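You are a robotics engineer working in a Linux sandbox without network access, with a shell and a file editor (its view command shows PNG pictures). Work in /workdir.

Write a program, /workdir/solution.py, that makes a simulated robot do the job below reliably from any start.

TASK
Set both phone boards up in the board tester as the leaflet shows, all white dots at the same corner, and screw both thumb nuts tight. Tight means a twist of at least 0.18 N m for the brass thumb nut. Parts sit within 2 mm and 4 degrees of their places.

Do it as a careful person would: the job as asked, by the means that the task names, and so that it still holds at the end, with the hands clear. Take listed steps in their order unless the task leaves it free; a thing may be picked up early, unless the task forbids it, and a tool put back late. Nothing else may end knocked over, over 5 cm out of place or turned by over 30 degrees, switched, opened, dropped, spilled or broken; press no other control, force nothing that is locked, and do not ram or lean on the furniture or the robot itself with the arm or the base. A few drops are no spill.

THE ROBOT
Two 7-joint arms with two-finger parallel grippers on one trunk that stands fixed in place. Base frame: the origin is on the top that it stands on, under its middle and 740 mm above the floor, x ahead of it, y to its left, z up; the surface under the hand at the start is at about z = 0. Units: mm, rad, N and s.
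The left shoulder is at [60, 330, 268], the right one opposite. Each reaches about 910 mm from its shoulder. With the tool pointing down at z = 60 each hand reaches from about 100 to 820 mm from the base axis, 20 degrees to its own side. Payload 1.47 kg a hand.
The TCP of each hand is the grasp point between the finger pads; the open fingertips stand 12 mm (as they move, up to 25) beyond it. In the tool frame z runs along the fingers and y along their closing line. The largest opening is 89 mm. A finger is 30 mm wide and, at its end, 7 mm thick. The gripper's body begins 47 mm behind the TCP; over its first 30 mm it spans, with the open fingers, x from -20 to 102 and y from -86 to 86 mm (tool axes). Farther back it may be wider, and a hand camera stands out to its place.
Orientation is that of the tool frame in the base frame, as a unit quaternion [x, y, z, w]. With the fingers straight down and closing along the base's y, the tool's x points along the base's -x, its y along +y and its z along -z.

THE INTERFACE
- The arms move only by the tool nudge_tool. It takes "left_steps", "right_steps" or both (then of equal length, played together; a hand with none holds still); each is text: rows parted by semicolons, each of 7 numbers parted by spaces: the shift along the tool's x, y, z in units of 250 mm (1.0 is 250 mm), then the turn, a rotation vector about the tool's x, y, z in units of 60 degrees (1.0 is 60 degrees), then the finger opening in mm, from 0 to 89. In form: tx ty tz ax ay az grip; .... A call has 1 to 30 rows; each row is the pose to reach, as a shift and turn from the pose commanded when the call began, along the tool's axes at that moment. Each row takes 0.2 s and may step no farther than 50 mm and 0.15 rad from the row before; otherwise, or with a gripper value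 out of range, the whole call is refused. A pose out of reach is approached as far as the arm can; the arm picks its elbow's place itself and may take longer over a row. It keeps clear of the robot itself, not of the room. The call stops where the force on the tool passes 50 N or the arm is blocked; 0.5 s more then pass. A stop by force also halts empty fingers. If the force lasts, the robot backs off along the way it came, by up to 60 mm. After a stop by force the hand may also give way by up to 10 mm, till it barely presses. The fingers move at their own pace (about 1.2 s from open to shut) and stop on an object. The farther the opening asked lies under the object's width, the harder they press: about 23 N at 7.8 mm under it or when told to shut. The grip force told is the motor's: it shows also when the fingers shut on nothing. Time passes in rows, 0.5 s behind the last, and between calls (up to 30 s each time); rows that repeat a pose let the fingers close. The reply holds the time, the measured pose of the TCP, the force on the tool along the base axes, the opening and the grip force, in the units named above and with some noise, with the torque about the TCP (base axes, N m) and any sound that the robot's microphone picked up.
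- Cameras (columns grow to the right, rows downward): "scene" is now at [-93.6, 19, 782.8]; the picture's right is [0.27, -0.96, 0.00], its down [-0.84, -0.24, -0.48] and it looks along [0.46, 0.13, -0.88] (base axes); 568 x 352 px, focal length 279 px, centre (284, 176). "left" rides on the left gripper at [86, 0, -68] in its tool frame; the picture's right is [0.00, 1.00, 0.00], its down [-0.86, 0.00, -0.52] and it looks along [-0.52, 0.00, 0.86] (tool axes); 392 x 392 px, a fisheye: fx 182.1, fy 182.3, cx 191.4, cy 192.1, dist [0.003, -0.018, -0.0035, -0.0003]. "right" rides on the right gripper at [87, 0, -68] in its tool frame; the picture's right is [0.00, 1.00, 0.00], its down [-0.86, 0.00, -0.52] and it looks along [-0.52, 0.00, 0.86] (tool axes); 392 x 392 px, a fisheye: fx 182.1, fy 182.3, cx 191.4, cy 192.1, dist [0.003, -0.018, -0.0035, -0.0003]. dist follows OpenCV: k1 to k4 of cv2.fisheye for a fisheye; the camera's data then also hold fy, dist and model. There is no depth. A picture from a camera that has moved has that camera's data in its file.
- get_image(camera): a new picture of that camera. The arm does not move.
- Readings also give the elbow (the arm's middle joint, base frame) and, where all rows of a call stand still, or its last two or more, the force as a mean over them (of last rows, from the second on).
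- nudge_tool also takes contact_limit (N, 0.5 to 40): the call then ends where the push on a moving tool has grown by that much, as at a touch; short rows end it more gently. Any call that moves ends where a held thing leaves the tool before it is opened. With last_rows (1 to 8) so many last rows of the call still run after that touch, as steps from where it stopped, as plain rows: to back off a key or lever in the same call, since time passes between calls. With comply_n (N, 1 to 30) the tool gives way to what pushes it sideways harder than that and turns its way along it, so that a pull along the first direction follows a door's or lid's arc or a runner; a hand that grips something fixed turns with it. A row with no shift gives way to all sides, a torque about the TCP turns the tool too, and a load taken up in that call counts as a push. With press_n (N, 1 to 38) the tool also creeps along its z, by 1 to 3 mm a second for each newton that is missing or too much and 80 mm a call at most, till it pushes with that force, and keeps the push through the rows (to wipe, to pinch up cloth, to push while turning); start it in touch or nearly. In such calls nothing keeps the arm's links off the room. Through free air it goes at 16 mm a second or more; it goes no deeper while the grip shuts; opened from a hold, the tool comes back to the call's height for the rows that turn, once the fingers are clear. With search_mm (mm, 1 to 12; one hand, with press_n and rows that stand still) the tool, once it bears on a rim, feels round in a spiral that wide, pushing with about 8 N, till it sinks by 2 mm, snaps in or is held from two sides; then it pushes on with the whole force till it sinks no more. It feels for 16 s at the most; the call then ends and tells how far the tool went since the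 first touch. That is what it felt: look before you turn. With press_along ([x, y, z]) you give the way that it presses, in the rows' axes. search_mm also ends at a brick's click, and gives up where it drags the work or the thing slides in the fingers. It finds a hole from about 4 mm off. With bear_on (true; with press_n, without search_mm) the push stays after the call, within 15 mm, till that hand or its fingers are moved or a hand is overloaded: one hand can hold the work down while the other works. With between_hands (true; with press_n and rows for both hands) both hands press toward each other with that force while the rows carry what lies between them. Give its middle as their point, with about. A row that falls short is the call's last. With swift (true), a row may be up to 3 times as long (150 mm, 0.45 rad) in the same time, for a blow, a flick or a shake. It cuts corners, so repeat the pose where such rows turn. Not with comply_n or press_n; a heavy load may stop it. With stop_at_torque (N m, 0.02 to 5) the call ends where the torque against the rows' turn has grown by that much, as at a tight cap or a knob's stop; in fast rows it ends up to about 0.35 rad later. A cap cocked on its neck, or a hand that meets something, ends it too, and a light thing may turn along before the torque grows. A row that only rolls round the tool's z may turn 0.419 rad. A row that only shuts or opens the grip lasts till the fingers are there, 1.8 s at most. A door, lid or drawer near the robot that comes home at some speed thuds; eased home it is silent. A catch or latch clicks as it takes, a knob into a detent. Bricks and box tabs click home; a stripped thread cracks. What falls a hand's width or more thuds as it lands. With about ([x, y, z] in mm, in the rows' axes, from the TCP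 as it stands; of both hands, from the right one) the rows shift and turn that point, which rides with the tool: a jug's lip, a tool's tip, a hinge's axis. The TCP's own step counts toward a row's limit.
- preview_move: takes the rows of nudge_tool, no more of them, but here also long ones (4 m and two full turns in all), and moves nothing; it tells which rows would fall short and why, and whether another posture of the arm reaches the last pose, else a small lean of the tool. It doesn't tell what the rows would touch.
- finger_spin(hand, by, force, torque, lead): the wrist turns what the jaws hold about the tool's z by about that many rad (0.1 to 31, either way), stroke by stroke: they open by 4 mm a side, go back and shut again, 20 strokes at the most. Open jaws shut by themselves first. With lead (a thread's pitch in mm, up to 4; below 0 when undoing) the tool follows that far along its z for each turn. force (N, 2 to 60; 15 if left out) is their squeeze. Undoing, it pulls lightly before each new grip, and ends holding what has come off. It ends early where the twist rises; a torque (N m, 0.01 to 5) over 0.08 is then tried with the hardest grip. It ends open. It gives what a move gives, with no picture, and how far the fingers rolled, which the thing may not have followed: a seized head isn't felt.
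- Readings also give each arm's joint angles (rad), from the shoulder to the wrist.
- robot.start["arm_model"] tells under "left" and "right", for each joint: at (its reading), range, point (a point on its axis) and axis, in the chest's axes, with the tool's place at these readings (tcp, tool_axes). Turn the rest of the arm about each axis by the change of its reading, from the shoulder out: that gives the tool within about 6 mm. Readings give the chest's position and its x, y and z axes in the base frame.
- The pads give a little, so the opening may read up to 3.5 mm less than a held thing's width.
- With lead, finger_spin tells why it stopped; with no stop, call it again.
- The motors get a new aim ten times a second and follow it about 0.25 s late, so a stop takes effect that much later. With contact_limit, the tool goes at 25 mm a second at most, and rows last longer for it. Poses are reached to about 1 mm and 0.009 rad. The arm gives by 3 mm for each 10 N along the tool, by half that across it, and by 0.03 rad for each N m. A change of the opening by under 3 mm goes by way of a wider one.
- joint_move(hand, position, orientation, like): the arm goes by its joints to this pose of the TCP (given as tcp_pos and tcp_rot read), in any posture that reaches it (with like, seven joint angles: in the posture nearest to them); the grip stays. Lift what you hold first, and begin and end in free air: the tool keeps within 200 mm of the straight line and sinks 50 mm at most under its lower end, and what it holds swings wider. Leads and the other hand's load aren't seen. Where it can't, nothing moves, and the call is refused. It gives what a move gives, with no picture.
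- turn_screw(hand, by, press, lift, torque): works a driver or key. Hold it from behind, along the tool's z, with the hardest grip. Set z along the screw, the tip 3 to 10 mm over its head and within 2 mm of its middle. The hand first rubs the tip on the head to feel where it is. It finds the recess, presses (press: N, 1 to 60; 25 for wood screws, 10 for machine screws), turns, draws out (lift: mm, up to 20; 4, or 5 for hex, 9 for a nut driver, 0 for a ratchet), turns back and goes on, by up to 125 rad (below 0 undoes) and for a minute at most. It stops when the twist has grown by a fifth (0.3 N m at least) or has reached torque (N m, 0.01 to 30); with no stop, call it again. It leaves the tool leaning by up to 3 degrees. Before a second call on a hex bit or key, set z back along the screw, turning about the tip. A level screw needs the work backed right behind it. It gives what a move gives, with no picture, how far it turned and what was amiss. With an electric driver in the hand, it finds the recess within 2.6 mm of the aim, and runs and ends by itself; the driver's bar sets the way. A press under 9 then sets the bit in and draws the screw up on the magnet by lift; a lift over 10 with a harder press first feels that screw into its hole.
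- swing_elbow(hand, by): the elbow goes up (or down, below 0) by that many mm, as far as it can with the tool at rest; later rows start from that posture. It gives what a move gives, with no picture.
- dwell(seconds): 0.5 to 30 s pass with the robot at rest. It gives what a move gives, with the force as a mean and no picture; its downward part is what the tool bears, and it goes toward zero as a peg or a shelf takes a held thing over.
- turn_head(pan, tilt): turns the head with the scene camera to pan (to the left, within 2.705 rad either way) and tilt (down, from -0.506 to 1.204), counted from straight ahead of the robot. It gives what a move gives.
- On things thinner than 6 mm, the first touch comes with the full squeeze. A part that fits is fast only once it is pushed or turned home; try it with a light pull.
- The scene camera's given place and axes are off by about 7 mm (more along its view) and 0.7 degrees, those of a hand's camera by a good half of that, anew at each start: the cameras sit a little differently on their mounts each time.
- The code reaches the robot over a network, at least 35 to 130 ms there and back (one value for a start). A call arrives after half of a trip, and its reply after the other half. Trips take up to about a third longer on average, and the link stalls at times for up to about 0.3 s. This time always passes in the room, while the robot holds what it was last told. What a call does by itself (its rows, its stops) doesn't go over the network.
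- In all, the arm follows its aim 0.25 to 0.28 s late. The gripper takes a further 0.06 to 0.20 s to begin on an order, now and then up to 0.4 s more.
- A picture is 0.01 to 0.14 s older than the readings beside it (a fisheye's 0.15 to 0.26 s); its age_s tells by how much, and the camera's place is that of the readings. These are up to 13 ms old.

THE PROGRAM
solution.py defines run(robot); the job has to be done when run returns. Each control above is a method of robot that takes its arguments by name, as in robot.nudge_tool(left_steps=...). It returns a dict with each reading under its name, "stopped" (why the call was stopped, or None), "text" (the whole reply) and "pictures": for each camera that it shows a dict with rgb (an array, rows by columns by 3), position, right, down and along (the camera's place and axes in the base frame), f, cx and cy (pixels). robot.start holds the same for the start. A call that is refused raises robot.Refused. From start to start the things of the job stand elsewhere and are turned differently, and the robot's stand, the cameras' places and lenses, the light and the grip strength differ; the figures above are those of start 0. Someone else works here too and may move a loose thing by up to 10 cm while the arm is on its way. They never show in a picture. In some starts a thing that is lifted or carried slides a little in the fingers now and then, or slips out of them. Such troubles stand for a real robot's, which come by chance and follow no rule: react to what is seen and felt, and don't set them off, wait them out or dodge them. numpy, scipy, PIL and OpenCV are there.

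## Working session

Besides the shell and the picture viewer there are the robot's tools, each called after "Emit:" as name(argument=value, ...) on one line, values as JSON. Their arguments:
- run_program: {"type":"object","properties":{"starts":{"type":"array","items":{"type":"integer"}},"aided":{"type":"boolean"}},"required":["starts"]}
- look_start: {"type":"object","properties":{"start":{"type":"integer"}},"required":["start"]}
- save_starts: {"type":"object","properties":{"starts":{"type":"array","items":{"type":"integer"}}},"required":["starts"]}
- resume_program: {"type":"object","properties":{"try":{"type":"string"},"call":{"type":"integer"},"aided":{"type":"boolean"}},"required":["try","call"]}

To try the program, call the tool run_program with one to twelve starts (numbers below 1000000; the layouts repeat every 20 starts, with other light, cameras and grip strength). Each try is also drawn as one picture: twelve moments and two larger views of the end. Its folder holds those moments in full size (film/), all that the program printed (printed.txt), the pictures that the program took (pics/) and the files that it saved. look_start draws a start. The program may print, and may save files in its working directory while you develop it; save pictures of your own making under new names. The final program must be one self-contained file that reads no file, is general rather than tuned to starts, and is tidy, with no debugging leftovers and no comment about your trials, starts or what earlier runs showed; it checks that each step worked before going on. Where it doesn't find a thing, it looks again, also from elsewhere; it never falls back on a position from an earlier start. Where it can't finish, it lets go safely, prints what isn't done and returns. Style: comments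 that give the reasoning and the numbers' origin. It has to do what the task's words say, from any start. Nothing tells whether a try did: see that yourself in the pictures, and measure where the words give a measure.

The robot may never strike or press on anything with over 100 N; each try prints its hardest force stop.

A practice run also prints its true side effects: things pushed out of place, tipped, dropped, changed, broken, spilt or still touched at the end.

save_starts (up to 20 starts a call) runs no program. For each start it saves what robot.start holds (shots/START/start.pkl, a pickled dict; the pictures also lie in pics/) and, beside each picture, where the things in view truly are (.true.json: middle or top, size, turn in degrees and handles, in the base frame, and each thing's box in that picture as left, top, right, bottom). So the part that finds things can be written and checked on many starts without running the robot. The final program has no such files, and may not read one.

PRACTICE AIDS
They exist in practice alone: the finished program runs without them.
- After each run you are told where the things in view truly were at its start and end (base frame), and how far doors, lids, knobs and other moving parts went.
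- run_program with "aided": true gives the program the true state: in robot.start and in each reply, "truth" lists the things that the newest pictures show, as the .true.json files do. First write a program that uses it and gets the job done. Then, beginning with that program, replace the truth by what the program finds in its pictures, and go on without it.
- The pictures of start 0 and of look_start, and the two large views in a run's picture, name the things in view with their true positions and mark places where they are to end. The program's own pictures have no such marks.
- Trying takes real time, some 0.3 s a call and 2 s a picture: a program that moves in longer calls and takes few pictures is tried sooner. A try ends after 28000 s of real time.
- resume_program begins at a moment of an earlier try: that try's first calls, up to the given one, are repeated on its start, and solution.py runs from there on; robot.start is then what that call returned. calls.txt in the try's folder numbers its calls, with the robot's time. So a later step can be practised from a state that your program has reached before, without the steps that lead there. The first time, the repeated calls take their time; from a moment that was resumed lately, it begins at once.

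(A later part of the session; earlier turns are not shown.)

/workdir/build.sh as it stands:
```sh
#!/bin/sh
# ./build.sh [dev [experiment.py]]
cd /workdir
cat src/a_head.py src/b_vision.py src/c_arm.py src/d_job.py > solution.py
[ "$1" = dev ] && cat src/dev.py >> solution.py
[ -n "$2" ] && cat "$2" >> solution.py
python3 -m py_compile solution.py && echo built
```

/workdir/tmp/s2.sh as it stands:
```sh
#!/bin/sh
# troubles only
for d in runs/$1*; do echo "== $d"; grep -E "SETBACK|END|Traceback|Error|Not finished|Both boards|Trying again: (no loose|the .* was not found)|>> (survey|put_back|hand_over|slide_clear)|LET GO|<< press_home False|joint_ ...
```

```bash
cd /workdir; cat src/b_vision.py
```

```text
# ---------------------------------------------------------------------------- pictures
# Pictures are balanced so that the table mat has this colour; grey things then come out
# neutral whatever the light and the camera's cast.
MAT = np.array([107.5, 152.4, 127.5])
# Per colour: share of red, share of green, spread of those, range of brightness (mat = 1).
COLOURS = {
    "mat": (0.277, 0.393, 0.022, 0.3, 2.0),
    "wood": (0.425, 0.338, 0.026, 0.3, 2.5),
    "grey": (0.333, 0.333, 0.025, 0.8, 9.0),
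    "black": (0.325, 0.328, 0.030, 0.2, 0.85),
    "orange": (0.560, 0.310, 0.045, 0.4, 2.5),
    "red": (0.690, 0.170, 0.075, 0.3, 2.5),
    "blue": (0.190, 0.270, 0.070, 0.3, 2.0),
    "green": (0.260, 0.440, 0.050, 0.25, 1.4),
    "copper": (0.450, 0.310, 0.035, 0.7, 3.0),
    "brass": (0.500, 0.390, 0.050, 0.15, 3.0),
}


def greenness(image):
    """The signal board's bare underside is as bright as the shaded mat, but greener: green's
    share less red's is 0.115 +- 0.01 on the mat, and 0.27 on the board, or 0.15 in glare."""
    return np.maximum((image[..., 1] - image[..., 0]) / (image.sum(-1) + 1e-3) - 0.12, 0)


def likeness(image, colour):
    """From 0 to 1: how much each pixel of a balanced image looks like that colour."""
    if colour == "bare green":
        return np.clip(greenness(image) / 0.025 - 0.2, 0, 1).astype(np.float32)
    red, green, spread, darkest, brightest = COLOURS[colour]
    total = image.sum(-1) + 1e-3
    off = np.hypot(image[..., 0] / total - red, image[..., 1] / total - green) / spread
    bright = total / MAT.sum()
    gate = np.clip(np.minimum(bright / darkest - 1, 1 - bright / brightest) * 5 + 0.5, 0, 1)
    return (gate / (1 + (off / 1.5) ** 4)).astype(np.float32)


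def balanced(rgb):
    """The white gripper body, always at the picture's foot, gives a first balance that is
    good enough to pick out the mat; the mat then sets colour and brightness."""
    image = rgb.astype(np.float32)
    rows, columns = image.shape[:2]
    body = image[int(0.86 * rows):int(0.94 * rows), int(0.4 * columns):int(0.6 * columns)]
    rough = image / np.median(body.reshape(-1, 3), axis=0)
    red, green, blue = np.moveaxis(rough, -1, 0)
    mat = (green > 1.2 * red) & (green > 1.07 * blue) & (green < 1.4 * blue) & (green > 0.25)
    if mat.sum() < 500:
        return (rough * 225).astype(np.float32)
    return (image / np.median(image[mat], axis=0) * MAT).astype(np.float32)


def camera_pose(picture):
    axes = np.array([picture["right"], picture["down"], picture["along"]]).T
    return pose(picture["position"], Rotation.from_matrix(axes).as_rotvec())


class View:
    """A hand camera's picture with what is needed to measure in it."""

    def __init__(self, picture, mount, correction, opening):
        self.lens = picture
        self.image = balanced(picture["rgb"])
        self.given = camera_pose(picture)
        self.tool = self.given @ inv(mount)
        self.opening = opening
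        self.correct(correction)

    def correct(self, correction):
        """Set the camera's true pose, and mask what the hand itself hides."""
        self.camera = self.given @ correction
        rows, columns = self.image.shape[:2]
        v, u = np.mgrid[:rows, :columns]
        # The image circle ends 195 px from the centre, the gripper's body begins 115 px
        # below it.
        u, v = (u - self.lens["cx"]) / self.lens["f"], (v - self.lens["cy"]) / self.lens["f"]
        self.free = ((np.hypot(u, v) < 1.02) & (v < 0.6)).astype(np.uint8)
        for side in (1, -1):
            self.hide(apply(self.tool, finger_corners(self.opening, side)))

    def hide(self, corners):
        hull = cv2.convexHull(np.round(self.project(corners)).astype(np.int32))
        cv2.fillConvexPoly(self.free, hull, 0)
        cv2.polylines(self.free, [hull], True, 0, 4)

    def project(self, points, camera=None):
        """Pixels of points in the base frame, by OpenCV's fisheye model."""
        camera = self.camera if camera is None else camera
        local = (points - camera[:3, 3]) @ camera[:3, :3]
        radius = np.hypot(local[..., 0], local[..., 1]) + 1e-9
        angle = np.minimum(np.arctan2(radius, local[..., 2]), 1.5)
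        bent = angle * np.polyval([*self.lens["dist"][::-1], 1], angle ** 2) / radius
        return np.stack([self.lens["cx"] + self.lens["f"] * bent * local[..., 0],
                         self.lens["cy"] + self.lens["fy"] * bent * local[..., 1]], -1)

    def shows(self, pixels):
        return map_coordinates(self.free, [pixels[..., 1], pixels[..., 0]], order=0) > 0

    def colours(self, pixels):
        where = [pixels[..., 1], pixels[..., 0]]
        return np.stack([map_coordinates(self.image[..., c], where, order=1, mode="nearest")
                         for c in range(3)], -1)

    def plan(self, area, z, grain, frame=pose()):
        """A frame's plane at height z as a map (rows along y, columns along x): each cell's
        place, its colour, and whether the picture shows it."""
        x, y = np.meshgrid(np.arange(area[0], area[1], grain), np.arange(area[2], area[3], grain))
        places = apply(frame, np.stack([x, y, np.full(x.shape, float(z))], -1))
        pixels = self.project(places).astype(np.float32)
        image = cv2.remap(self.image, pixels, None, cv2.INTER_LINEAR)
        return places, image, cv2.remap(self.free, pixels, None, cv2.INTER_NEAREST) > 0


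# ---------------------------------------------------------------------------- finding

def stencil(polygon, yaw, reach, grain):
    """A turned polygon as a mask of 2 * reach + 1 cells a side."""
    mask = np.zeros((2 * reach + 1, 2 * reach + 1), np.uint8)
    corners = (polygon @ level((0, 0, 0), yaw)[:2, :2].T / grain + reach) * 16
    cv2.fillPoly(mask, [np.round(corners).astype(np.int32)], 1, shift=4)
    return mask


def mean_under(field, mask):
    return cv2.filter2D(field, -1, mask.astype(np.float32) / max(mask.sum(), 1),
                        borderType=cv2.BORDER_CONSTANT)


def template_score(fields, shape, yaw, grain):
    """For each cell, how well the shape fits there at this yaw: the share of its face in the
    right colours, less that of a border (3 to 9 mm out, clear of the blur) in them."""
    reach = int((norm(shape.outline, axis=1).max() + 13) / grain) + 1
    face = stencil(shape.outline, yaw, reach, grain)
    away = cv2.distanceTransform(1 - face, cv2.DIST_L2, 3) * grain
    border = (away > 3) & (away <= 9)
    regions = {}
    for colour, polygon in shape.patches:
        patch = stencil(polygon, yaw, reach, grain)
        face = face * (1 - patch)
        if colour:
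            regions[colour] = regions.get(colour, 0) | patch
    regions[shape.colour] = face
    shares = [mean_under(fields[colour], mask).clip(0) for colour, mask in regions.items()]
    # The ground may well share one colour with a board, but not all of them.
    spill = np.min([mean_under(fields[colour], border) for colour in regions], axis=0)
    return np.prod(shares, axis=0) ** (1 / min(len(shares), 2)) - len(shares) * spill


def colour_fields(shape, image, seen):
    """The likeness of a map to each of the shape's colours. The mat is kept out of the signal
    board's green. What is hidden counts a little: a part may lie half behind a finger."""
    names = {shape.colour} | {colour for colour, _ in shape.patches if colour}
    other = 1 - likeness(image, "mat") * (shape is not UNDERSIDE[SIGNAL])
    return {name: np.where(seen, likeness(image, name) * other, np.float32(0.3)) for name in names}


def colour_score(view, shape, where):
    """The template's score at just this pose."""
    _, image, seen = view.plan((-100, 101, -100, 101), shape.top, 2.0, where)
    return template_score(colour_fields(shape, image, seen), shape, 0, 2.0)[50, 50]


def spot(view, shape, area, z, allowed):
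    """Search a view for a shape whose top lies near height z. Returns (score, pose) for the
    best few places; allowed(places) tells where the shape may be."""
    grain = 2.0 if area[1] - area[0] < 300 or shape.width < 30 else 3.0
    places, image, seen = view.plan(area, z, grain)
    fields = colour_fields(shape, image, seen)
    length = norm(shape.outline, axis=1).max()
    step = rad(4 if length > 50 else 7.5)
    yaws = [0.0] if shape is NUT else np.arange(0, np.pi if length > 50 else 2 * np.pi, step)
    best, best_yaw = np.zeros(seen.shape), np.zeros(seen.shape)
    for yaw in yaws:
        score = template_score(fields, shape, yaw, grain)
        best_yaw[score > best] = yaw
        best = np.maximum(best, score)
    best *= allowed(places) & seen
    found = []
    while len(found) < 4 and best.max() > 0.1:
        cell = np.unravel_index(np.argmax(best), best.shape)
        found.append((float(best[cell]), level(places[cell] - shape.top * UP, best_yaw[cell])))
        best[norm(places - places[cell], axis=2) < 1.5 * length] = 0
    return found


def dot_contrast(view, shape, where):
    """How much brighter the dot's place is than its surround (0 if hidden). The base's bare
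    metal may shine as bright as its dot, so there the lettering on the dot's side counts too."""
    def brightness(points):
        pixels = view.project(apply(where, [(x, y, shape.top) for x, y in points]))
        return view.colours(pixels).min(-1).mean() if view.shows(pixels).all() else np.nan

    pairs = [(disc(*shape.dot, 5.2, 8), disc(*shape.dot, 1.5, 8))]
    if shape is BASE:
        pairs.append([[(x, y) for x in range(-35, 36, 2) for y in rows]
                      for rows in ([-37], [-32, -41.5])])
    return np.nansum([1 - brightness(dark) / (brightness(light) + 1e-3) for dark, light in pairs])


def find_leaflet(view):
    """(score, pose) of the middle of the leaflet's foot, x pointing into the leaflet: a
    straight edge with mat before it, paper behind it and mat again past its ends."""
    grain = 4.0
    places, image, seen = view.plan((300, 800, -500, 750), 0, grain)
    mat, paper = likeness(image, "mat") * seen, likeness(image, "grey") * seen
    reach = int((LEAFLET_HALF + 60) / grain)
    best = (0.0, None)
    for yaw in rad(np.arange(-24, 25, 1.5)):
        def mean(field, *limits):
            return mean_under(field, stencil(box(*limits), yaw, reach, grain))
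        half = LEAFLET_HALF
        score = (mean(paper, 2, 16, -half, half) - mean(paper, -16, -2, -half, half)
                 - mean(mat, 2, 100, -half, half)
                 - 0.25 * mean(paper, 2, 16, half, half + 40)
                 - 0.25 * mean(paper, 2, 16, -half - 40, -half))
        cell = np.unravel_index(np.argmax(score), score.shape)
        if score[cell] > best[0]:
            best = (float(score[cell]), level(places[cell], yaw))
    return best


# ---------------------------------------------------------------------------- measuring

def find_edges(view, shape, where, reach):
    """Look for each of the shape's edges within reach pixels of where it is expected.
    Returns the model points that should show, where each was seen, the direction in which
    that tells something, and whether a clear edge was there."""
    points, depth = shape.edges[:, :3], shape.edges[:, 5]
    normals = np.c_[shape.edges[:, 3:5], np.zeros(len(points))]
    eye = apply(inv(where), view.camera[:3, 3]) - points
    side = depth * (eye * normals).sum(1) / eye[:, 2]   # the side face's width as seen
    usable = (side < 0.4) | (side > 5)      # a narrow glimpse of it blurs into the edge
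    pixels = view.project(apply(where, points))
    along = view.project(apply(where, points + 0.1 * np.cross(UP, normals))) - pixels
    across = along[:, ::-1] * (1, -1) / (norm(along, axis=1)[:, None] + 1e-9)
    offsets = np.arange(-reach - 2, reach + 2.01, 0.25)
    lines = pixels[:, None] + across[:, None] * offsets[:, None]
    usable &= view.shows(pixels)
    colours = view.colours(lines)
    if shape is UNDERSIDE[SIGNAL]:
        slope = gaussian_filter1d(1000 * greenness(colours)[..., None], 4.0, axis=1, order=1)
    else:
        slope = gaussian_filter1d(colours, 2.0, axis=1, order=1)
    slope = norm(slope, axis=2) * 4 * view.shows(lines)
    peak = np.zeros(slope.shape, bool)
    peak[:, 1:-1] = (slope[:, 1:-1] >= slope[:, :-2]) & (slope[:, 1:-1] > slope[:, 2:])
    merit = slope * peak * np.exp(-0.5 * (offsets / reach) ** 2) * (np.abs(offsets) <= reach)
    # A neighbour's edge may be the stronger one; it lacks the shape's colour 2 px to one side.
    own = likeness(colours, shape.colour)
    own = np.maximum(np.roll(own, 8, axis=1), np.roll(own, -8, axis=1))
    best = np.clip(np.argmax(merit * (0.3 + own), axis=1), 1, len(offsets) - 2)
    before, top, after = (slope[np.arange(len(best)), best + k] for k in (-1, 0, 1))
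    offset = offsets[best] + 0.125 * (before - after) / np.minimum(before - 2 * top + after, -1e-6)
    clear = merit.max(1) > 7    # the pictures' grain gives slopes of about 3 a pixel
    seen = pixels + across * np.clip(offset, -reach, reach)[:, None]
    return points[usable], seen[usable], across[usable], clear[usable]


@dataclass
class Fit:
    where: np.ndarray
    quality: float          # share of the expected edge points seen within 0.7 px
    count: int              # number of those points
    correction: np.ndarray  # further correction of the camera's pose

    @property
    def good(self):
        return self.quality > 0.6 and self.count > 20


# How far a fit may leave its starting pose, as standard deviations of x, y, z and the turns.
FLAT = (30, 30, 0.01, 1e-4, 1e-4, 0.5)
ANY_HEIGHT = (30, 30, 10, 1e-4, 1e-4, 0.5)
ANY_POSE = (30, 30, 10, 0.2, 0.2, 0.5)
UNMOVED = (2, 2, 2, 1e-4, 1e-4, 0.03)   # keeps a thing from sliding along edges with hidden ends
# The camera sees a held thing at 45 degrees and cannot well tell its height from its x. Only
# its weight pulls on it, so what has changed since the grasp is put down to its height.
JUST_TAKEN = (3, 1, 1, 0.01, 0.005, 0.01)
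IN_HAND = (1e-3, 0.5, 5, 1e-4, 0.002, 1e-4)
# The task puts the hand cameras' mounting error at a good half of 7 mm and 0.7 degrees.
MOUNT_SPREAD = (4, 4, 4, 0.01, 0.01, 0.01)


def fit_edges(views, shape, start, spread, reaches=(4, 2.5, 1.5, 1.5), calibrate=False):
    """Move the shape (and, to calibrate, the camera on its mount) till its edges lie on
    those in the views."""
    spread = np.array([*spread, *(MOUNT_SPREAD if calibrate else ())], float)
    if shape.name == NUT.name:
        spread[5] = 1e-4    # a round thing's turn does not show
    cameras = [view.camera for view in views]

    def unpack(x):
        x = x * spread
        return start @ pose(x[:3], x[3:6]), pose(x[6:9], x[9:]) if calibrate else np.eye(4)

    def misses(x):
        where, correction = unpack(x)
        return np.concatenate([
            ((view.project(apply(where, points), camera @ correction) - seen) * across).sum(1)
            for view, camera, (points, seen, across, _) in zip(views, cameras, edges)])

    x = np.zeros(len(spread))
    for reach in reaches:
        where, correction = unpack(x)
        edges = []
        for view, camera in zip(views, cameras):
            view.camera = camera @ correction
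            edges.append(find_edges(view, shape, where, reach))
            view.camera = camera
        clear = np.concatenate([item[3] for item in edges])
        if clear.sum() < 8:
            return Fit(start, 0.0, 0, np.eye(4))
        # Neighbouring points err alike, so the prior counts as if a point were good to 0.6 px.
        x = least_squares(lambda x: np.r_[misses(x)[clear], 0.6 * x], x, x_scale="jac",
                          loss="cauchy", f_scale=reach / 3.5, max_nfev=15).x
    hits = clear & (np.abs(misses(x)) < 0.7)
    where, correction = unpack(x)
    return Fit(where, float(hits.mean()), int(hits.sum()), correction)


def best_fit(views, shape, starts, spread):
    return max((fit_edges(views, shape, start, spread, (4, 2.5, 1.5)) for start in starts),
               key=lambda fit: fit.quality * (fit.count > 20))


def camera_shift(views, shape, near):
    """A first guess at how far the camera sits from its given place, and the pose of a thing
    that lies on the mat: each view has the thing displaced by just that much."""
    x, y, z = near[:3, 3]
    places = []
    for view in views:
        found = spot(view, shape, (x - 130, x + 130, y - 130, y + 130), z + shape.top,
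                     lambda _: True)
        rough = level((found[0][1] if found else near)[:3, 3], yaw_of(near))
        starts = [rough @ pose(step) for step in np.vstack([np.eye(3), -np.eye(3)]) * 4]
        places.append(best_fit([view], shape, starts, ANY_HEIGHT).where[:3, 3])
    terms = np.vstack([np.c_[np.eye(3, 2), -view.camera[:3, :3]] for view in views])
    best = least_squares(lambda guess: terms @ guess - np.concatenate(places), [x, y, 0, 0, 0],
                         loss="soft_l1").x
    return pose(best[2:]), level((*best[:2], 0), yaw_of(near))


def turned_to_dot(views, shape, fit, spread):
    """The fit or its half turn, whichever has the dot in its place. A dot stands out by 0.3
    at least, and a bare corner by under 0.05."""
    if not shape.dot:
        return fit
    options = (fit.where, fit.where @ level((0, 0, 0), np.pi))
    contrasts = [dot_contrast(views[0], shape, option) for option in options]
    if max(contrasts) - max(min(contrasts), 0) < 0.15:
        return Fit(fit.where, 0.0, 0, np.eye(4))
    return fit_edges(views, shape, options[np.argmax(contrasts)], spread, (2, 1.5))


def leanings(view, shape, rough):
    """Poses, tipped four ways from a rough one, at which the shape's outline has its colours
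    just inside and not just outside. That works from farther off than its edges do."""
    own = np.max(list(colour_fields(shape, view.image, view.free > 0).values()), axis=0)
    own = cv2.GaussianBlur(own, (0, 0), 2.5)
    rim = edge_points(shape.outline, shape.top, 0, shape.width / 6)
    offsets = np.array([-3, -1, 1, 3]) * shape.width / 22
    points = np.vstack([rim[:, :3] + rim[:, 3:] * offset for offset in offsets])
    inside = np.repeat(offsets < 0, len(rim))

    def misfit(x):
        pixels = view.project(apply(rough @ pose(x[:3], x[3:]), points))
        return map_coordinates(own, pixels.T[::-1], order=1, output=float) - inside

    results = [least_squares(misfit, (0, 0, 0, x, y, 0), x_scale=(3, 3, 6, 0.2, 0.1, 0.05),
                             max_nfev=25).x for x in (-0.3, 0.3) for y in (-0.3, 0.3)]
    return [rough @ pose(x[:3], x[3:]) for x in results]


def can_lie(shape, where):
    """Whether a part could rest so, allowing for a single view's error of about 10 mm. One
    that leans by more than half a right angle slides down."""
    lowest = apply(where, shape.edges[:, :3])[:, 2].min() - shape.top
    return -12 < lowest < POST_TOP + 10 and tilt_of(where) < rad(48)


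def measure(views, shape, rough):
    """The best fit near a rough pose: lying flat if that fits, else leaning on something."""
    starts = [level(apply(rough, (x, 0, 0)), yaw_of(rough)) for x in (0, -3, 3)]
    flat = turned_to_dot(views, shape, best_fit(views, shape, starts, ANY_HEIGHT), ANY_HEIGHT)
    if flat.quality > 0.93 or shape is BASE:
        return flat
    starts = [rough, flat.where]
    starts += [start for start in leanings(views[0], shape, rough) if can_lie(shape, start)]
    leaning = turned_to_dot(views, shape, best_fit(views, shape, starts, ANY_POSE), ANY_POSE)
    return leaning if leaning.quality > flat.quality + 0.05 else flat


def believable(view, shape, fit):
    """Edges fit by chance here and there, but not with the right colours between them (true
    fits score 0.38 and more, false ones under 0.2)."""
    return fit.good and can_lie(shape, fit.where) and colour_score(view, shape, fit.where) > 0.3


def nut_patch(view, near):
    """The pixels round a nut near this point, with how surely each shows brass and how
    surely the bore. Lit or shaded, brass has a blue share under 0.16; wood has 0.25."""
    share = view.image / (view.image.sum(-1, keepdims=True) + 1e-3)
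    brass = np.clip((0.23 - share[..., 2]) / 0.07, 0, 1) * (share[..., 1] > 0.34) * view.free
    size = 15 * view.lens["f"] / norm(view.camera[:3, 3] - near)
    bright = view.image.mean(-1)
    kernel = cv2.getStructuringElement(cv2.MORPH_ELLIPSE, (int(0.6 * size) | 1,) * 2)
    dip = 1 - bright / (cv2.morphologyEx(bright, cv2.MORPH_CLOSE, kernel) + 1)
    grid = np.mgrid[:brass.shape[0], :brass.shape[1]][::-1].reshape(2, -1).T
    middle = view.project(near)
    for _ in range(4):      # slide onto the middle of the brass
        close = grid[norm(grid - middle, axis=1) < 1.2 * size]
        weight = brass[close[:, 1], close[:, 0]] + 1e-6
        middle = weight @ close / weight.sum() if len(close) else middle
    pixels = grid[(norm(grid - middle, axis=1) < 1.3 * size) & (grid.sum(1) % 2 == 0)]
    pixels = pixels[view.shows(pixels)]
    brass, dip = (field[pixels[:, 1], pixels[:, 0]] for field in (brass, dip))
    return middle, pixels, brass, brass * np.clip(3 * dip - 0.4, 0, 1)


def fit_nut(views, near):
    """A nut's pose however it lies, from its silhouette and its bore in a few views.
    Returns the pose and the mean squared misfit."""
    ways = disc(0, 0, 1, 24)
    rim = np.c_[ways, np.zeros(24)]
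    head = np.vstack([rim * NUT_RADIUS + z * UP for z in (HUB_HEIGHT, NUT_HEIGHT)])
    hub = np.vstack([rim * HUB_RADIUS + z * UP for z in (0, HUB_HEIGHT)])
    patches = [nut_patch(view, near) for view in views]
    if min(len(patch[1]) for patch in patches) < 50:
        return level(near, 0), 1.0
    centre = least_squares(lambda point: np.concatenate(
        [view.project(point) - patch[0] for view, patch in zip(views, patches)]), near).x
    reaches = [patch[1] @ ways.T for patch in patches]

    def placed(x, axis):
        return (pose(centre + x[:3], turn_between(UP, axis)) @ pose(turn=(*x[3:], 0))
                @ pose(-9.7 * UP))     # the middle of its bulk is 9.7 above its foot

    def misfit(x, axis):
        where = placed(x, axis)
        rows = []
        for view, reach, (_, _, brass, dark) in zip(views, reaches, patches):
            def inside(points):
                limits = (view.project(apply(where, points)) @ ways.T).max(0)
                return 0.5 - 0.5 * np.tanh((reach - limits).max(1))
            from_above = apply(inv(where), view.camera[:3, 3])[2] > HEAD_MIDDLE
            rows += [np.maximum(inside(head), inside(hub)) - brass,
                     inside(rim * BORE_RADIUS + NUT_HEIGHT * from_above * UP) - dark]
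        return np.concatenate(rows)

    axes = [-UP] + [np.array([*(way * np.sin(tilt)), np.cos(tilt)])
                    for tilt in rad((30, 60, 90, 120)) for way in disc(0, 0, 1, 12)]
    axes.sort(key=lambda axis: norm(misfit(np.zeros(5), axis)))
    results = [(least_squares(misfit, np.zeros(5), args=(axis,), x_scale=(1, 1, 1, 0.1, 0.1),
                              max_nfev=15), axis) for axis in [UP] + axes[:5]]
    best, axis = min(results, key=lambda item: item[0].cost)
    return placed(best.x, axis), float(np.mean(best.fun ** 2))
```

```bash
cd /workdir; ./build.sh dev tmp/e35.py
```

```text
built
```

Emit:
run_program(starts=[206,207,208], aided=true)

```text
start 206: the program ran to its end; ended at 1790 s after 2052 calls; force stops 0; side effects: none; picture: runs/042_start206/film.png
truly, at the start (base frame, mm): tester base middle [330.0, 229.0, 29.0], turned -13.0 degrees; locating plate middle [308.0, 430.0, 22.0], turned -68.0 degrees; signal board middle [283.0, 100.0, 19.0], turned -78.0 degrees; pin plate middle [387.0, 461.0, 22.0], turned -68.0 degrees; logic board middle [213.0, 85.0, 19.0], turned -78.0 degrees; pressure plate middle [229.0, 399.0, 21.0], turned -68.0 degrees; brass thumb nut middle [310.0, -146.0, 8.0], turned -64.0 degrees; brass thumb nut middle [460.0, -101.0, 8.0], turned -129.0 degrees; board tester leaflet middle [644.0, 93.0, 133.0], turned -90.0 degrees; plate rest middle [308.0, 430.0, 9.0], turned -68.0 degrees; enamel mug middle [650.0, 700.0, 40.0], turned 60.0 degrees; board rest middle [254.0, 65.0, 9.0], turned -78.0 degrees
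truly, at the end (base frame, mm): tester base middle [330.0, 229.0, 29.0], turned -13.0 degrees; locating plate middle [330.0, 229.0, 25.0], turned -13.0 degrees; pin plate middle [330.0, 229.0, 34.0], turned -13.0 degrees; logic board middle [330.0, 229.0, 37.0], turned -13.0 degrees; pressure plate middle [330.0, 229.0, 42.0], turned -13.0 degrees; brass thumb nut middle [271.0, 183.0, 8.0], turned 32.0 degrees; brass thumb nut middle [460.0, -101.0, 8.0], turned -129.0 degrees; board rest middle [254.0, 65.0, 9.0], turned -78.0 degrees; plate rest middle [308.0, 432.0, 9.0], turned -68.0 degrees; board tester leaflet middle [644.0, 93.0, 133.0], turned -90.0 degrees
                                                                                                  .                                                                                                                                                                                                                                                                                                                                                                                                               .                                                                                                                                                                                                                                                                                                                                                                                                               .                                                                                                                                                                                                                                                                                                                                                                                                               .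                                                                                                                                                                                                                                                                                                                                                                                                               .                                                                                                                                                                                                                                                                                                                                                                                                               .                                                                                                                                                                                                                                                                                                                                                                                                               .

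start 207: the program ran to its end; ended at 1249 s after 1177 calls; force stops 0; side effects: none; picture: runs/042_start207/film.png
truly, at the start (base frame, mm): tester base middle [416.0, 72.0, 29.0], turned -21.0 degrees; locating plate middle [258.0, 283.0, 22.0], turned -101.0 degrees; signal board middle [386.0, -67.0, 19.0], turned -76.0 degrees; pin plate middle [342.0, 267.0, 22.0], turned -101.0 degrees; logic board middle [317.0, -85.0, 19.0], turned -76.0 degrees; pressure plate middle [175.0, 299.0, 21.0], turned -101.0 degrees; brass thumb nut middle [326.0, -172.0, 17.0], turned 59.0 degrees; brass thumb nut middle [483.0, -89.0, 8.0], turned -33.0 degrees; board rest middle [358.0, -103.0, 9.0], turned -76.0 degrees; board tester leaflet middle [640.0, 98.0, 133.0], turned -88.0 degrees; plate rest middle [258.0, 283.0, 9.0], turned -101.0 degrees; insulating tape middle [660.0, -400.0, 10.0], turned -90.0 degrees
truly, at the end (base frame, mm): tester base middle [417.0, 72.0, 29.0], turned -21.0 degrees; locating plate middle [417.0, 72.0, 25.0], turned -21.0 degrees; signal board middle [350.0, -16.0, 8.0], turned -89.0 degrees; pin plate middle [342.0, 269.0, 22.0], turned -100.0 degrees; logic board middle [324.0, -77.0, 15.0], turned -75.0 degrees; pressure plate middle [175.0, 299.0, 21.0], turned -100.0 degrees; brass thumb nut middle [323.0, -169.0, 17.0], turned 60.0 degrees; brass thumb nut middle [483.0, -89.0, 8.0], turned -33.0 degrees; insulating tape middle [660.0, -400.0, 10.0], turned -90.0 degrees; plate rest middle [258.0, 284.0, 9.0], turned -100.0 degrees
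truly, parts that move: stapler arm turns from 0 (shut) to 9 (open) degrees: -0 at the start, -0 to -0 on the way, -0 at the end
                                                                                                  .                                                                                                                                                                                                                                                                                                                                                                                                               .                                                                                                                                                                                                                                                                                                                                                                                                               .                                                                                                                                                                                                                                                                                                                                                                                                               .                                                                                                                                                                                                                                                                                                                                                                                                               .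                                                                                                                                                                                                                                                                                                                                                                                                               .                                                                                                                                                                                                                                                                                                                                                                                                               .

start 208: the program ran to its end; ended at 2047 s after 1900 calls; force stops 0; side effects: none; picture: runs/042_start208/film.png
truly, at the start (base frame, mm): tester base middle [368.0, 119.0, 29.0], turned 21.0 degrees; locating plate middle [339.0, 413.0, 22.0], turned -57.0 degrees; signal board middle [309.0, -21.0, 19.0], turned -85.0 degrees; pin plate middle [410.0, 459.0, 22.0], turned -57.0 degrees; logic board middle [237.0, -28.0, 19.0], turned -85.0 degrees; pressure plate middle [268.0, 366.0, 21.0], turned -57.0 degrees; brass thumb nut middle [323.0, -168.0, 8.0], turned 59.0 degrees; brass thumb nut middle [284.0, -119.0, 17.0], turned -139.0 degrees; board tester leaflet middle [599.0, 220.0, 133.0], turned -91.0 degrees; board rest middle [275.0, -53.0, 9.0], turned -85.0 degrees; plate rest middle [339.0, 413.0, 9.0], turned -57.0 degrees
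truly, at the end (base frame, mm): tester base middle [368.0, 120.0, 29.0], turned 20.0 degrees; locating plate middle [368.0, 119.0, 25.0], turned 20.0 degrees; pin plate middle [368.0, 120.0, 34.0], turned 21.0 degrees; logic board middle [368.0, 120.0, 37.0], turned 21.0 degrees; pressure plate middle [368.0, 120.0, 42.0], turned 20.0 degrees; brass thumb nut middle [323.0, 103.0, 54.0], turned -172.0 degrees; brass thumb nut middle [413.0, 137.0, 54.0], turned -21.0 degrees; board tester leaflet middle [599.0, 220.0, 133.0], turned -91.0 degrees; board rest middle [283.0, -63.0, 9.0], turned -87.0 degrees; plate rest middle [339.0, 413.0, 9.0], turned -57.0 degrees
                                                                                                  .                                                                                                                                                                                                                                                                                                                                                                                                               .                                                                                                                                                                                                                                                                                                                                                                                                               .                                                                                                                                                                                                                                                                                                                                                                                                               .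                                                                                                                                                                                                                                                                                                                                                                                                               .                                                                                                                                                                                                                                                                                                                                                                                                               .                                                                                                                                                                                                                                                                                                                                                                                                               .
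```

```bash
cd /workdir; tmp/s2.sh 042 140 | grep -v "joint_move\|^      t:\|SETBACK let go"
```

```text
== runs/042_start206
  62.0 LET GO on purpose ('locating plate', 0) [295.6 282.1 100.4] yaw -26.3 lean [0.2 0.3] tester [330.41 229.81 -0.00] yaw -13.05 tilt 0.0
  74.8 SETBACK the fingers met something on the way to the locating plate
 147.4 LET GO on purpose ('signal board', 0) [290.3 169.2 99.9] yaw -45.7 lean [0. 0.] tester [330.22 229.82 0.00] yaw -13.13 tilt 0.0
 176.7 SETBACK the signal board has to be set down and taken anew
 176.7 >> put_back
 275.0 LET GO on purpose ('pin plate', 0) [306.8 263.5 101.1] yaw -19.8 lean [0.2 0.1] tester [330.41 229.91 0.00] yaw -13.19 tilt 0.0
 312.7 SETBACK the fingers met something on the way to the pin plate
 318.8 >> slide_clear pin plate 
 337.1 SETBACK the pin plate had to be slid clear
 410.5 LET GO on purpose ('logic board', 0) [260.1 177.3 100.8] yaw -39.9 lean [0.1 0.1] tester [330.27 229.89 0.00] yaw -13.13 tilt 0.0
 429.5 SETBACK the fingers met something on the way to the logic board
 443.5 SETBACK the fingers met something on the way to the logic board
 455.0 >> slide_clear logic board 
 474.8 SETBACK the logic board had to be slid clear
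 502.4 SETBACK the logic board slipped out of the fingers
 591.9 LET GO on purpose ('pressure plate', 0) [284.4 265.5 100.7] yaw -22.5 lean [ 0.1 -0.1] tester [330.46 230.03 0.00] yaw -13.10 tilt 0.
 648.5 SETBACK the fingers met something on the way to the pressure plate
 679.7 SETBACK the fingers met something on the way to the pressure plate
 700.1 >> slide_clear pressure plate 
 720.1 SETBACK the pressure plate had to be slid clear
 736.0 SETBACK the fingers met something on the way to the pressure plate
 768.8 SETBACK the pressure plate has to be set down and taken anew
 768.8 >> put_back
 875.6 LET GO on purpose ('thumb nut', 0) [270.0 183.2 101.8] yaw 46.9 lean [0.  0.3] tester [330.18 229.86 0.00] yaw -13.12 tilt 0.0
 894.1 SETBACK the fingers met something on the way to the thumb nut
 915.9 SETBACK the fingers met something on the way to the thumb nut
 929.7 >> slide_clear thumb nut 
 942.3 SETBACK the thumb nut had to be slid clear
 965.6 SETBACK the fingers met something on the way to the thumb nut
 987.9 SETBACK the fingers met something on the way to the thumb nut
1000.0 >> slide_clear thumb nut 
1012.7 SETBACK the thumb nut had to be slid clear
1031.4 SETBACK the fingers met something on the way to the thumb nut
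1050.6 SETBACK the fingers met something on the way to the thumb nut
1064.1 >> slide_clear thumb nut 
1076.7 SETBACK the thumb nut had to be slid clear
1096.1 SETBACK the fingers met something on the way to the thumb nut
1117.3 SETBACK the fingers met something on the way to the thumb nut
1129.9 >> slide_clear thumb nut 
1142.5 SETBACK the thumb nut had to be slid clear
1162.1 SETBACK the fingers met something on the way to the thumb nut
1183.5 SETBACK the fingers met something on the way to the thumb nut
1197.3 >> slide_clear thumb nut 
1213.7 SETBACK the thumb nut had to be slid clear
1232.9 SETBACK the fingers met something on the way to the thumb nut
1254.3 SETBACK the fingers met something on the way to the thumb nut
1266.7 >> slide_clear thumb nut 
1279.3 SETBACK the thumb nut had to be slid clear
1298.7 SETBACK the fingers met something on the way to the thumb nut
1319.7 SETBACK the fingers met something on the way to the thumb nut
1331.1 >> slide_clear thumb nut 
1343.8 SETBACK the thumb nut had to be slid clear
1364.0 SETBACK the fingers met something on the way to the thumb nut
1383.2 SETBACK the fingers met something on the way to the thumb nut
1396.7 >> slide_clear thumb nut 
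1409.4 SETBACK the thumb nut had to be slid clear
1428.9 SETBACK the fingers met something on the way to the thumb nut
1450.3 SETBACK the fingers met something on the way to the thumb nut
1461.6 >> slide_clear thumb nut 
1474.3 SETBACK the thumb nut had to be slid clear
1494.7 SETBACK the fingers met something on the way to the thumb nut
1513.8 SETBACK the fingers met something on the way to the thumb nut
1527.2 >> slide_clear thumb nut 
1540.2 SETBACK the thumb nut had to be slid clear
1559.7 SETBACK the fingers met something on the way to the thumb nut
1582.7 SETBACK the fingers met something on the way to the thumb nut
1593.8 >> slide_clear thumb nut 
1606.6 SETBACK the thumb nut had to be slid clear
1627.1 SETBACK the fingers met something on the way to the thumb nut
1646.8 SETBACK the fingers met something on the way to the thumb nut
1660.6 >> slide_clear thumb nut 
1673.4 SETBACK the thumb nut had to be slid clear
1696.8 SETBACK the fingers met something on the way to the thumb nut
1718.4 SETBACK the fingers met something on the way to the thumb nut
1731.2 >> slide_clear thumb nut 
1743.8 SETBACK the thumb nut had to be slid clear
1764.4 SETBACK the fingers met something on the way to the thumb nut
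1783.8 SETBACK the fingers met something on the way to the thumb nut
Traceback (most recent call last):
Traceback (most recent call last):
1789.6 END real 1173 s, calls 2052, looks 162
== runs/042_start207
  73.0 LET GO on purpose ('locating plate', 0) [353.0 134.4 98.7] yaw -40.5 lean [ 0.3 -0.1] tester [417.20 72.04 0.00] yaw -20.57 tilt 0.0
 100.3 SETBACK the fingers did not close on the locating plate
 126.5 SETBACK the fingers did not close on the locating plate
 138.5 >> slide_clear locating plate 
 153.2 SETBACK the locating plate had to be slid clear
 198.1 SETBACK the locating plate has to be set down and taken anew
 198.1 >> put_back
 239.7 SLIDE locating plate [-0.00 0.00 -5.37] yaw -0.00 tilt 0.1 q 0.97
 287.3 LET GO on purpose ('signal board', 0) [384.6 44.0 98.8] yaw -35.5 lean [0.  0.1] tester [416.92 72.34 0.00] yaw -20.58 tilt 0.0
 307.1 SETBACK the fingers met something on the way to the signal board
 326.8 SETBACK the fingers met something on the way to the signal board
 351.8 SETBACK the fingers met something on the way to the signal board
 372.5 SETBACK the fingers met something on the way to the signal board
 383.5 >> slide_clear signal board 
 397.5 SETBACK the signal board had to be slid clear
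 419.0 SETBACK the fingers met something on the way to the signal board
 449.0 SETBACK the fingers did not close on the signal board
 459.1 >> slide_clear signal board 
 474.4 SETBACK the signal board had to be slid clear
 490.2 SETBACK the fingers met something on the way to the signal board
 506.3 SETBACK the fingers met something on the way to the signal board
 522.5 >> slide_clear signal board 
 544.3 SETBACK the signal board had to be slid clear
 575.3 SETBACK the signal board slipped out of the fingers
 605.7 >> hand_over signal board
 643.8 SETBACK the right arm stopped: the held thing left the tool
 683.7 SETBACK the fingers met something on the way to the signal board
 710.4 SETBACK the fingers met something on the way to the signal board
 767.9 >> slide_clear signal board 
 783.9 SETBACK the signal board had to be slid clear
 816.6 SETBACK the fingers met something on the way to the signal board
 855.4 SETBACK the fingers met something on the way to the signal board
 868.8 >> slide_clear signal board 
 887.9 SETBACK the signal board had to be slid clear
 906.0 SETBACK the signal board is not where it was seen
 919.5 SETBACK the signal board is not where it was seen
 919.5 >> survey -0.8
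 960.0 SETBACK the signal board is not where it was seen
1000.4 SETBACK the signal board is not where it was seen
1011.8 SETBACK the signal board is not where it was seen
1011.8 >> survey 0.8
1052.0 SETBACK the signal board is not where it was seen
1063.0 SETBACK the signal board is not where it was seen
1074.4 SETBACK the signal board is not where it was seen
Trying again: the signal board was not found within reach
1091.7 SETBACK the signal board is not where it was seen
1113.2 SETBACK the signal board is not where it was seen
1113.2 >> survey -0.8
1150.8 SETBACK the signal board is not where it was seen
1162.8 SETBACK the signal board is not where it was seen
1174.2 SETBACK the signal board is not where it was seen
1174.2 >> survey 0.8
1210.7 SETBACK the signal board is not where it was seen
1226.5 SETBACK the signal board is not where it was seen
1243.6 SETBACK the signal board is not where it was seen
Traceback (most recent call last):
Traceback (most recent call last):
1249.0 END real 899 s, calls 1177, looks 115
== runs/042_start208
  54.8 LET GO on purpose ('locating plate', 0) [336.7 180.4 98.6] yaw 2.5 lean [0.1 0. ] tester [368.39 120.07 0.00] yaw 21.10 tilt 0.0
  69.7 SETBACK the fingers met something on the way to the locating plate
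  83.2 SETBACK the fingers met something on the way to the locating plate
  89.2 >> slide_clear locating plate 
 104.9 SETBACK the locating plate had to be slid clear
 178.2 LET GO on purpose ('signal board', 0) [315.6 10.8 101.1] yaw -57.6 lean [ 0.1 -0.1] tester [368.15 120.43 0.00] yaw 21.12 tilt 0.0
 197.2 SETBACK the fingers met something on the way to the signal board
 219.6 SETBACK the fingers met something on the way to the signal board
 230.5 >> slide_clear signal board 
 249.4 SETBACK the signal board had to be slid clear
 284.4 SETBACK the fingers met something on the way to the signal board
 319.8 SETBACK the fingers met something on the way to the signal board
 346.1 >> slide_clear signal board 
 361.1 SETBACK the signal board had to be slid clear
 388.2 SETBACK the fingers did not close on the signal board
 421.9 SETBACK the fingers did not close on the signal board
 436.9 >> slide_clear signal board 
 453.9 SETBACK the signal board had to be slid clear
 485.3 SETBACK the fingers did not close on the signal board
 511.8 SETBACK the fingers did not close on the signal board
 527.9 >> slide_clear signal board 
 544.3 SETBACK the signal board had to be slid clear
 576.5 SETBACK the fingers did not close on the signal board
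 596.5 SETBACK the fingers met something on the way to the signal board
 614.3 >> slide_clear signal board 
 628.2 SETBACK the signal board had to be slid clear
 718.4 LET GO on purpose ('pin plate', 0) [345.6 163.4 99.7] yaw 8.9 lean [-0.   0.2] tester [368.03 120.22 0.00] yaw 21.18 tilt 0.0
 764.3 SETBACK the fingers met something on the way to the pin plate
 779.5 SETBACK the fingers met something on the way to the pin plate
 794.3 >> slide_clear pin plate 
 815.7 SETBACK the pin plate had to be slid clear
 892.7 LET GO on purpose ('logic board', 0) [291.1 38.5 99.1] yaw -32.9 lean [ 0.1 -0. ] tester [368.07 120.44 0.00] yaw 21.07 tilt 0.0
 910.1 SETBACK the fingers met something on the way to the logic board
 926.5 SETBACK the fingers met something on the way to the logic board
 932.8 >> slide_clear logic board 
 951.6 SETBACK the logic board had to be slid clear
 978.8 SETBACK the left arm stopped: the held thing left the tool
1008.8 >> hand_over logic board
1042.1 SETBACK the logic board lay upside down
1042.1 >> put_back
1151.1 LET GO on purpose ('pressure plate', 0) [328.6 120.2 102.2] yaw 16.6 lean [-0.1 -0.4] tester [367.90 120.35 0.00] yaw 21.09 tilt 0.0
1192.9 SETBACK the fingers met something on the way to the pressure plate
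1206.9 SETBACK the fingers met something on the way to the pressure plate
1213.1 >> slide_clear pressure plate 
1229.6 SETBACK the pressure plate had to be slid clear
1256.0 >> hand_over pressure plate
1296.0 SETBACK the pressure plate lay upside down
1296.0 >> put_back
1398.4 LET GO on purpose ('thumb nut', 0) [318.8 70.0 101.2] yaw 0.9 lean [0.3 0. ] tester [367.97 120.41 0.00] yaw 21.13 tilt 0.0
1427.8 >> put_back
1430.3 SETBACK the left arm stopped: the held thing left the tool
1548.5 >> survey -0.8
1589.8 >> put_back
1631.2 LET GO on purpose ('thumb nut', 1) [331.6 20.1 100.0] yaw 0.0 lean [-0.2 -0.5] tester [367.79 120.60 0.00] yaw 20.89 tilt 0.0
1658.9 SLIDE thumb nut [0.01 -0.04 -8.81] yaw 0.00 tilt 0.0 q 0.62
Both boards done
2047.1 END real 1420 s, calls 1900, looks 164
```

```bash
cd /workdir; awk '$1+0>=875 && $1+0<=1015' runs/042_start206/printed.txt | cut -c1-210 | head -90
```

```text
 875.6 LET GO on purpose ('thumb nut', 0) [270.0 183.2 101.8] yaw 46.9 lean [0.  0.3] tester [330.18 229.86 0.00] yaw -13.12 tilt 0.0
 876.9   grip 45.6 gap 45.9 force 0.0 F [0.1, 0.1, -0.2] z 101.8
 876.9 SETBACK let go on purpose
 876.9 >> recover
 878.1   grip 57.9 gap 57.8 force 0.0 F [0.1, 0.5, -0.3] z 101.8
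 879.4   grip 89.0 gap 88.8 force 0.1 F [0.3, -0.3, -0.2] z 101.8
 879.4 >> fetch_nut
 881.8 #1059 look 81 left [226.1 132.6 99.4] yaw 51.1 lean [-0.3 -0.1] j7 115 elbow z 539 
 881.8    spot thumb nut ['0.80 [270.1 185. ]', '0.14 [318.1  55. ]', '0.14 [300.1 137. ]', '0.13 [200.1  55. ]']
 884.3 #1064 look 82 left [268.1 183.4 88.8] yaw 51.0 lean [0.2 0.1] j7 105 elbow z 539 
 884.3    fit_nut [269.50 176.96 19.28] yaw -5.26 tilt 131.0 axis [ 0.11  0.75 -0.66] misfit 0.0374 TRUE [270.0, 183.0] yaw 30.0 tilt 0 z [0.0, 15.0]
 884.3    fit_edges thumb nut(u) [270.50 184.48 6.70] yaw -0.00 tilt 0.0 q 0.45 n 54 TRUE [270.0, 183.0] yaw 30.0 tilt 0 z [0.0, 15.0] 
 884.3    fit_edges thumb nut [270.39 184.15 -0.22] yaw -0.00 tilt 0.0 q 0.87 n 76 TRUE [270.0, 183.0] yaw 30.0 tilt 0 z [0.0, 15.0] 
 884.3    fit_edges thumb nut [270.42 184.21 -0.00] yaw -0.00 tilt 0.0 q 0.85 n 74 TRUE [270.0, 183.0] yaw 30.0 tilt 0 z [0.0, 15.0] 
 886.2 >> take thumb nut   6.5
 887.8   grip 36.0 gap 36.2 force 0.1 F [-0.2, -0.6, -0.3] z 90.3
 893.0 #1073   approach in 5 calls miss [ 1.18 -0.01  0.88] rot [-0.16  0.04 -0.1 ]
 894.1 #1074   feel from [ 1.18 -0.01 16.53] TOUCH miss [ 0.08  0.19 16.33] rot [ 0.1   0.06 -0.1 ] z 44.5 F [-0.6, -0.1, 1.2] gap 36.5
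 894.1 SETBACK the fingers met something on the way to the thumb nut
 894.1 >> recover
 895.3   grip 48.5 gap 48.0 force 0.1 F [0.6, -0.6, 0.5] z 44.4
 898.0   grip 89.0 gap 88.5 force 0.0 F [0.6, -0.1, -0.3] z 100.2
 898.0 >> fetch_nut
 900.4 #1082 look 83 left [228.1 131.1 99.8] yaw 51.3 lean [0.  0.1] j7 114 elbow z 540 
 900.4    spot thumb nut ['0.82 [270.42 184.21]', '0.15 [318.42  56.21]', '0.14 [200.42  56.21]', '0.14 [302.42 138.21]']
 902.9 #1087 look 84 left [267.1 185.5 89.2] yaw 51.3 lean [0.  0.1] j7 105 elbow z 536 
 902.9    fit_nut [269.77 176.87 18.87] yaw -5.15 tilt 130.6 axis [ 0.11  0.75 -0.65] misfit 0.0391 TRUE [270.0, 183.0] yaw 30.0 tilt 0 z [0.0, 15.0]
 902.9    fit_edges thumb nut(u) [270.85 184.54 7.22] yaw 0.00 tilt 0.0 q 0.45 n 53 TRUE [270.0, 183.0] yaw 30.0 tilt 0 z [0.0, 15.0] 
 902.9    fit_edges thumb nut [270.68 184.38 0.43] yaw 0.00 tilt 0.0 q 0.90 n 78 TRUE [270.0, 183.0] yaw 30.0 tilt 0 z [0.0, 15.0] 
 902.9    fit_edges thumb nut [270.60 184.25 0.00] yaw 0.00 tilt 0.0 q 0.89 n 77 TRUE [270.0, 183.0] yaw 30.0 tilt 0 z [0.0, 15.0] 
 907.7 >> take thumb nut   6.5
 909.5   grip 36.0 gap 36.3 force 0.0 F [0.1, 0.4, 0.0] z 90.3
 914.9 #1096   approach in 5 calls miss [0.6  0.45 0.58] rot [-0.06 -0.1   0.1 ]
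 915.9 #1097   feel from [ 0.6   0.45 16.23] TOUCH miss [ 0.4   0.55 16.23] rot [ 0.14 -0.21  0.1 ] z 44.4 F [1.2, 0.3, 2.1] gap 36.3
 915.9 SETBACK the fingers met something on the way to the thumb nut
 915.9 >> recover
 917.0   grip 48.3 gap 47.9 force 0.0 F [-1.3, -1.9, -0.7] z 44.2
 919.9   grip 89.0 gap 88.4 force 0.0 F [0.2, 0.0, 0.4] z 102.6
 919.9 >> fetch_nut
 922.3 #1105 look 85 left [232.4 238.9 96.8] yaw -51.9 lean [0.4 0.1] j7 8 elbow z 428 
 922.3    spot thumb nut ['0.84 [270.6  184.25]', '0.15 [198.6   56.25]', '0.14 [188.6  112.25]', '0.13 [300.6  136.25]']
 923.6 #1106 ELBOW [-93.2, 471.0, 480.7] [231.0, 237.6, 96.9] [0.681, -0.944, -0.262, 3.133, -0.269, 0.953, -0.223] None
 926.0 #1111 look 86 left [270.3 186.7 91.4] yaw -51.8 lean [-0.2  0.3] j7 -10 elbow z 544 
 926.0    fit_nut [272.36 186.20 0.74] yaw -3.03 tilt 12.3 axis [-0.16 -0.15  0.98] misfit 0.0238 TRUE [270.0, 183.0] yaw 30.0 tilt 0 z [0.0, 15.0]
 926.0    fit_edges thumb nut(u) [270.34 184.08 6.93] yaw -0.00 tilt 0.0 q 0.50 n 57 TRUE [270.0, 183.0] yaw 30.0 tilt 0 z [0.0, 15.0] 
 926.0    fit_edges thumb nut [270.22 184.10 0.05] yaw -0.00 tilt 0.0 q 0.99 n 86 TRUE [270.0, 183.0] yaw 30.0 tilt 0 z [0.0, 15.0] 
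 926.0    fit_edges thumb nut [270.21 184.11 0.00] yaw -0.00 tilt 0.0 q 0.99 n 86 TRUE [270.0, 183.0] yaw 30.0 tilt 0 z [0.0, 15.0] 
 929.7 >> take thumb nut   6.5
 929.7 >> slide_clear thumb nut 
 931.8   grip 4.0 gap 4.4 force 0.1 F [-1.3, 0.6, 0.2] z 90.7
 936.2 #1123   approach in 4 calls miss [ 0.19  0.59 -0.21] rot [-0.23 -0.04  0.04]
 937.7 #1124   feel from [ 0.19  0.59 19.29] TOUCH miss [-0.51 -0.51 15.19] rot [-0.09 -0.13  0.04] z 44.8 F [-0.4, -0.3, 0.9] gap 4.4
 942.3 #1125   drag {'stride': 3.0, 'force': 3} went [-49.9   2.4 -13.4] F [-0.5, 0.4, 0.0] None
 942.3 SETBACK the thumb nut had to be slid clear
 942.3 >> recover
 943.4   grip 16.4 gap 16.4 force 0.0 F [0.6, -0.8, 0.2] z 31.3
 946.7   grip 89.0 gap 88.8 force 0.0 F [0.3, 0.1, -0.8] z 100.4
 946.7 >> fetch_nut
 949.1 #1133 look 87 left [213.1 150.9 99.4] yaw 34.1 lean [0. 0.] j7 75 elbow z 531 
 949.1    spot thumb nut ['0.81 [270.21 184.11]', '0.14 [318.21  56.11]', '0.13 [188.21 114.11]', '0.13 [302.21 138.11]']
 951.6 #1138 look 88 left [268.3 186.2 90.1] yaw 34.0 lean [-0.1  0.3] j7 65 elbow z 547 
 951.6    fit_nut [269.38 176.81 18.94] yaw -5.06 tilt 130.9 axis [ 0.11  0.75 -0.65] misfit 0.0344 TRUE [270.0, 183.0] yaw 30.0 tilt 0 z [0.0, 15.0]
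 951.6    fit_edges thumb nut(u) [270.34 184.35 6.61] yaw -0.00 tilt 0.0 q 0.48 n 55 TRUE [270.0, 183.0] yaw 30.0 tilt 0 z [0.0, 15.0] 
 951.6    fit_edges thumb nut [270.26 184.23 0.10] yaw -0.00 tilt 0.0 q 0.94 n 82 TRUE [270.0, 183.0] yaw 30.0 tilt 0 z [0.0, 15.0] 
 951.6    fit_edges thumb nut [270.23 184.20 0.00] yaw -0.00 tilt 0.0 q 0.94 n 82 TRUE [270.0, 183.0] yaw 30.0 tilt 0 z [0.0, 15.0] 
 953.8 >> take thumb nut   6.5
 955.4   grip 36.0 gap 35.5 force 0.0 F [0.5, -0.2, 0.3] z 90.0
 958.2 #1144 joint_move {'hand': 'left', 'position': [269.5, 182.7, 142.1], 'like': [0.414, -0.534, -1.0, 2.96, -1.0, 0.71, 1.527], 'orientation': [0.8655837542972104, 0.5007591927285246, 0.0009995193467635223,
 964.6 #1150   approach in 8 calls miss [ 0.27 -0.5   0.68] rot [ 0.06 -0.1   0.26]
 965.6 #1151   feel from [ 0.27 -0.5  16.33] TOUCH miss [ 0.37 -0.8  16.43] rot [0.1  0.06 0.26] z 44.6 F [-1.0, 0.3, 1.3] gap 35.6
 965.6 SETBACK the fingers met something on the way to the thumb nut
 965.6 >> recover
 966.6   grip 47.6 gap 47.5 force 0.0 F [0.1, -0.6, 0.3] z 44.5
 969.3   grip 89.0 gap 88.3 force 0.1 F [0.2, -0.6, -0.5] z 100.5
 969.3 >> fetch_nut
 971.7 #1159 look 89 left [228.0 132.9 98.4] yaw 50.9 lean [-0.2  0.1] j7 111 elbow z 544 
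 971.7    spot thumb nut ['0.83 [270.23 184.2 ]', '0.14 [318.23  56.2 ]', '0.14 [200.23  56.2 ]', '0.14 [300.23 138.2 ]']
 974.2 #1164 look 90 left [268.5 186.2 91.3] yaw 50.8 lean [0.2 0.3] j7 101 elbow z 538 
 974.2    fit_nut [269.20 176.81 18.77] yaw -5.36 tilt 131.1 axis [ 0.11  0.74 -0.66] misfit 0.0372 TRUE [270.0, 183.0] yaw 30.0 tilt 0 z [0.0, 15.0]
 974.2    fit_edges thumb nut(u) [270.18 184.23 6.23] yaw 0.00 tilt 0.0 q 0.45 n 54 TRUE [270.0, 183.0] yaw 30.0 tilt 0 z [0.0, 15.0] 
 974.2    fit_edges thumb nut [270.05 184.06 -0.42] yaw -0.00 tilt 0.0 q 0.93 n 81 TRUE [270.0, 183.0] yaw 30.0 tilt 0 z [0.0, 15.0] 
 974.2    fit_edges thumb nut [270.14 184.21 -0.00] yaw -0.00 tilt 0.0 q 0.92 n 80 TRUE [270.0, 183.0] yaw 30.0 tilt 0 z [0.0, 15.0] 
 980.2 >> take thumb nut   6.5
 981.8   grip 36.0 gap 36.5 force 0.0 F [0.5, 0.5, 0.4] z 90.7
 986.8 #1174   approach in 5 calls miss [-0.04 -0.31  0.68] rot [ 0.25 -0.06 -0.18]
 987.9 #1175   feel from [-0.04 -0.31 16.33] TOUCH miss [-0.54 -0.51 16.33] rot [ 0.25 -0.06 -0.18] z 44.5 F [0.4, 0.9, 2.7] gap 36.5
 987.9 SETBACK the fingers met something on the way to the thumb nut
 987.9 >> recover
 989.1   grip 48.5 gap 48.4 force 0.1 F [0.3, -0.8, 0.1] z 44.5
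 992.0   grip 89.0 gap 88.5 force 0.1 F [-0.7, 0.1, -0.4] z 100.6
```

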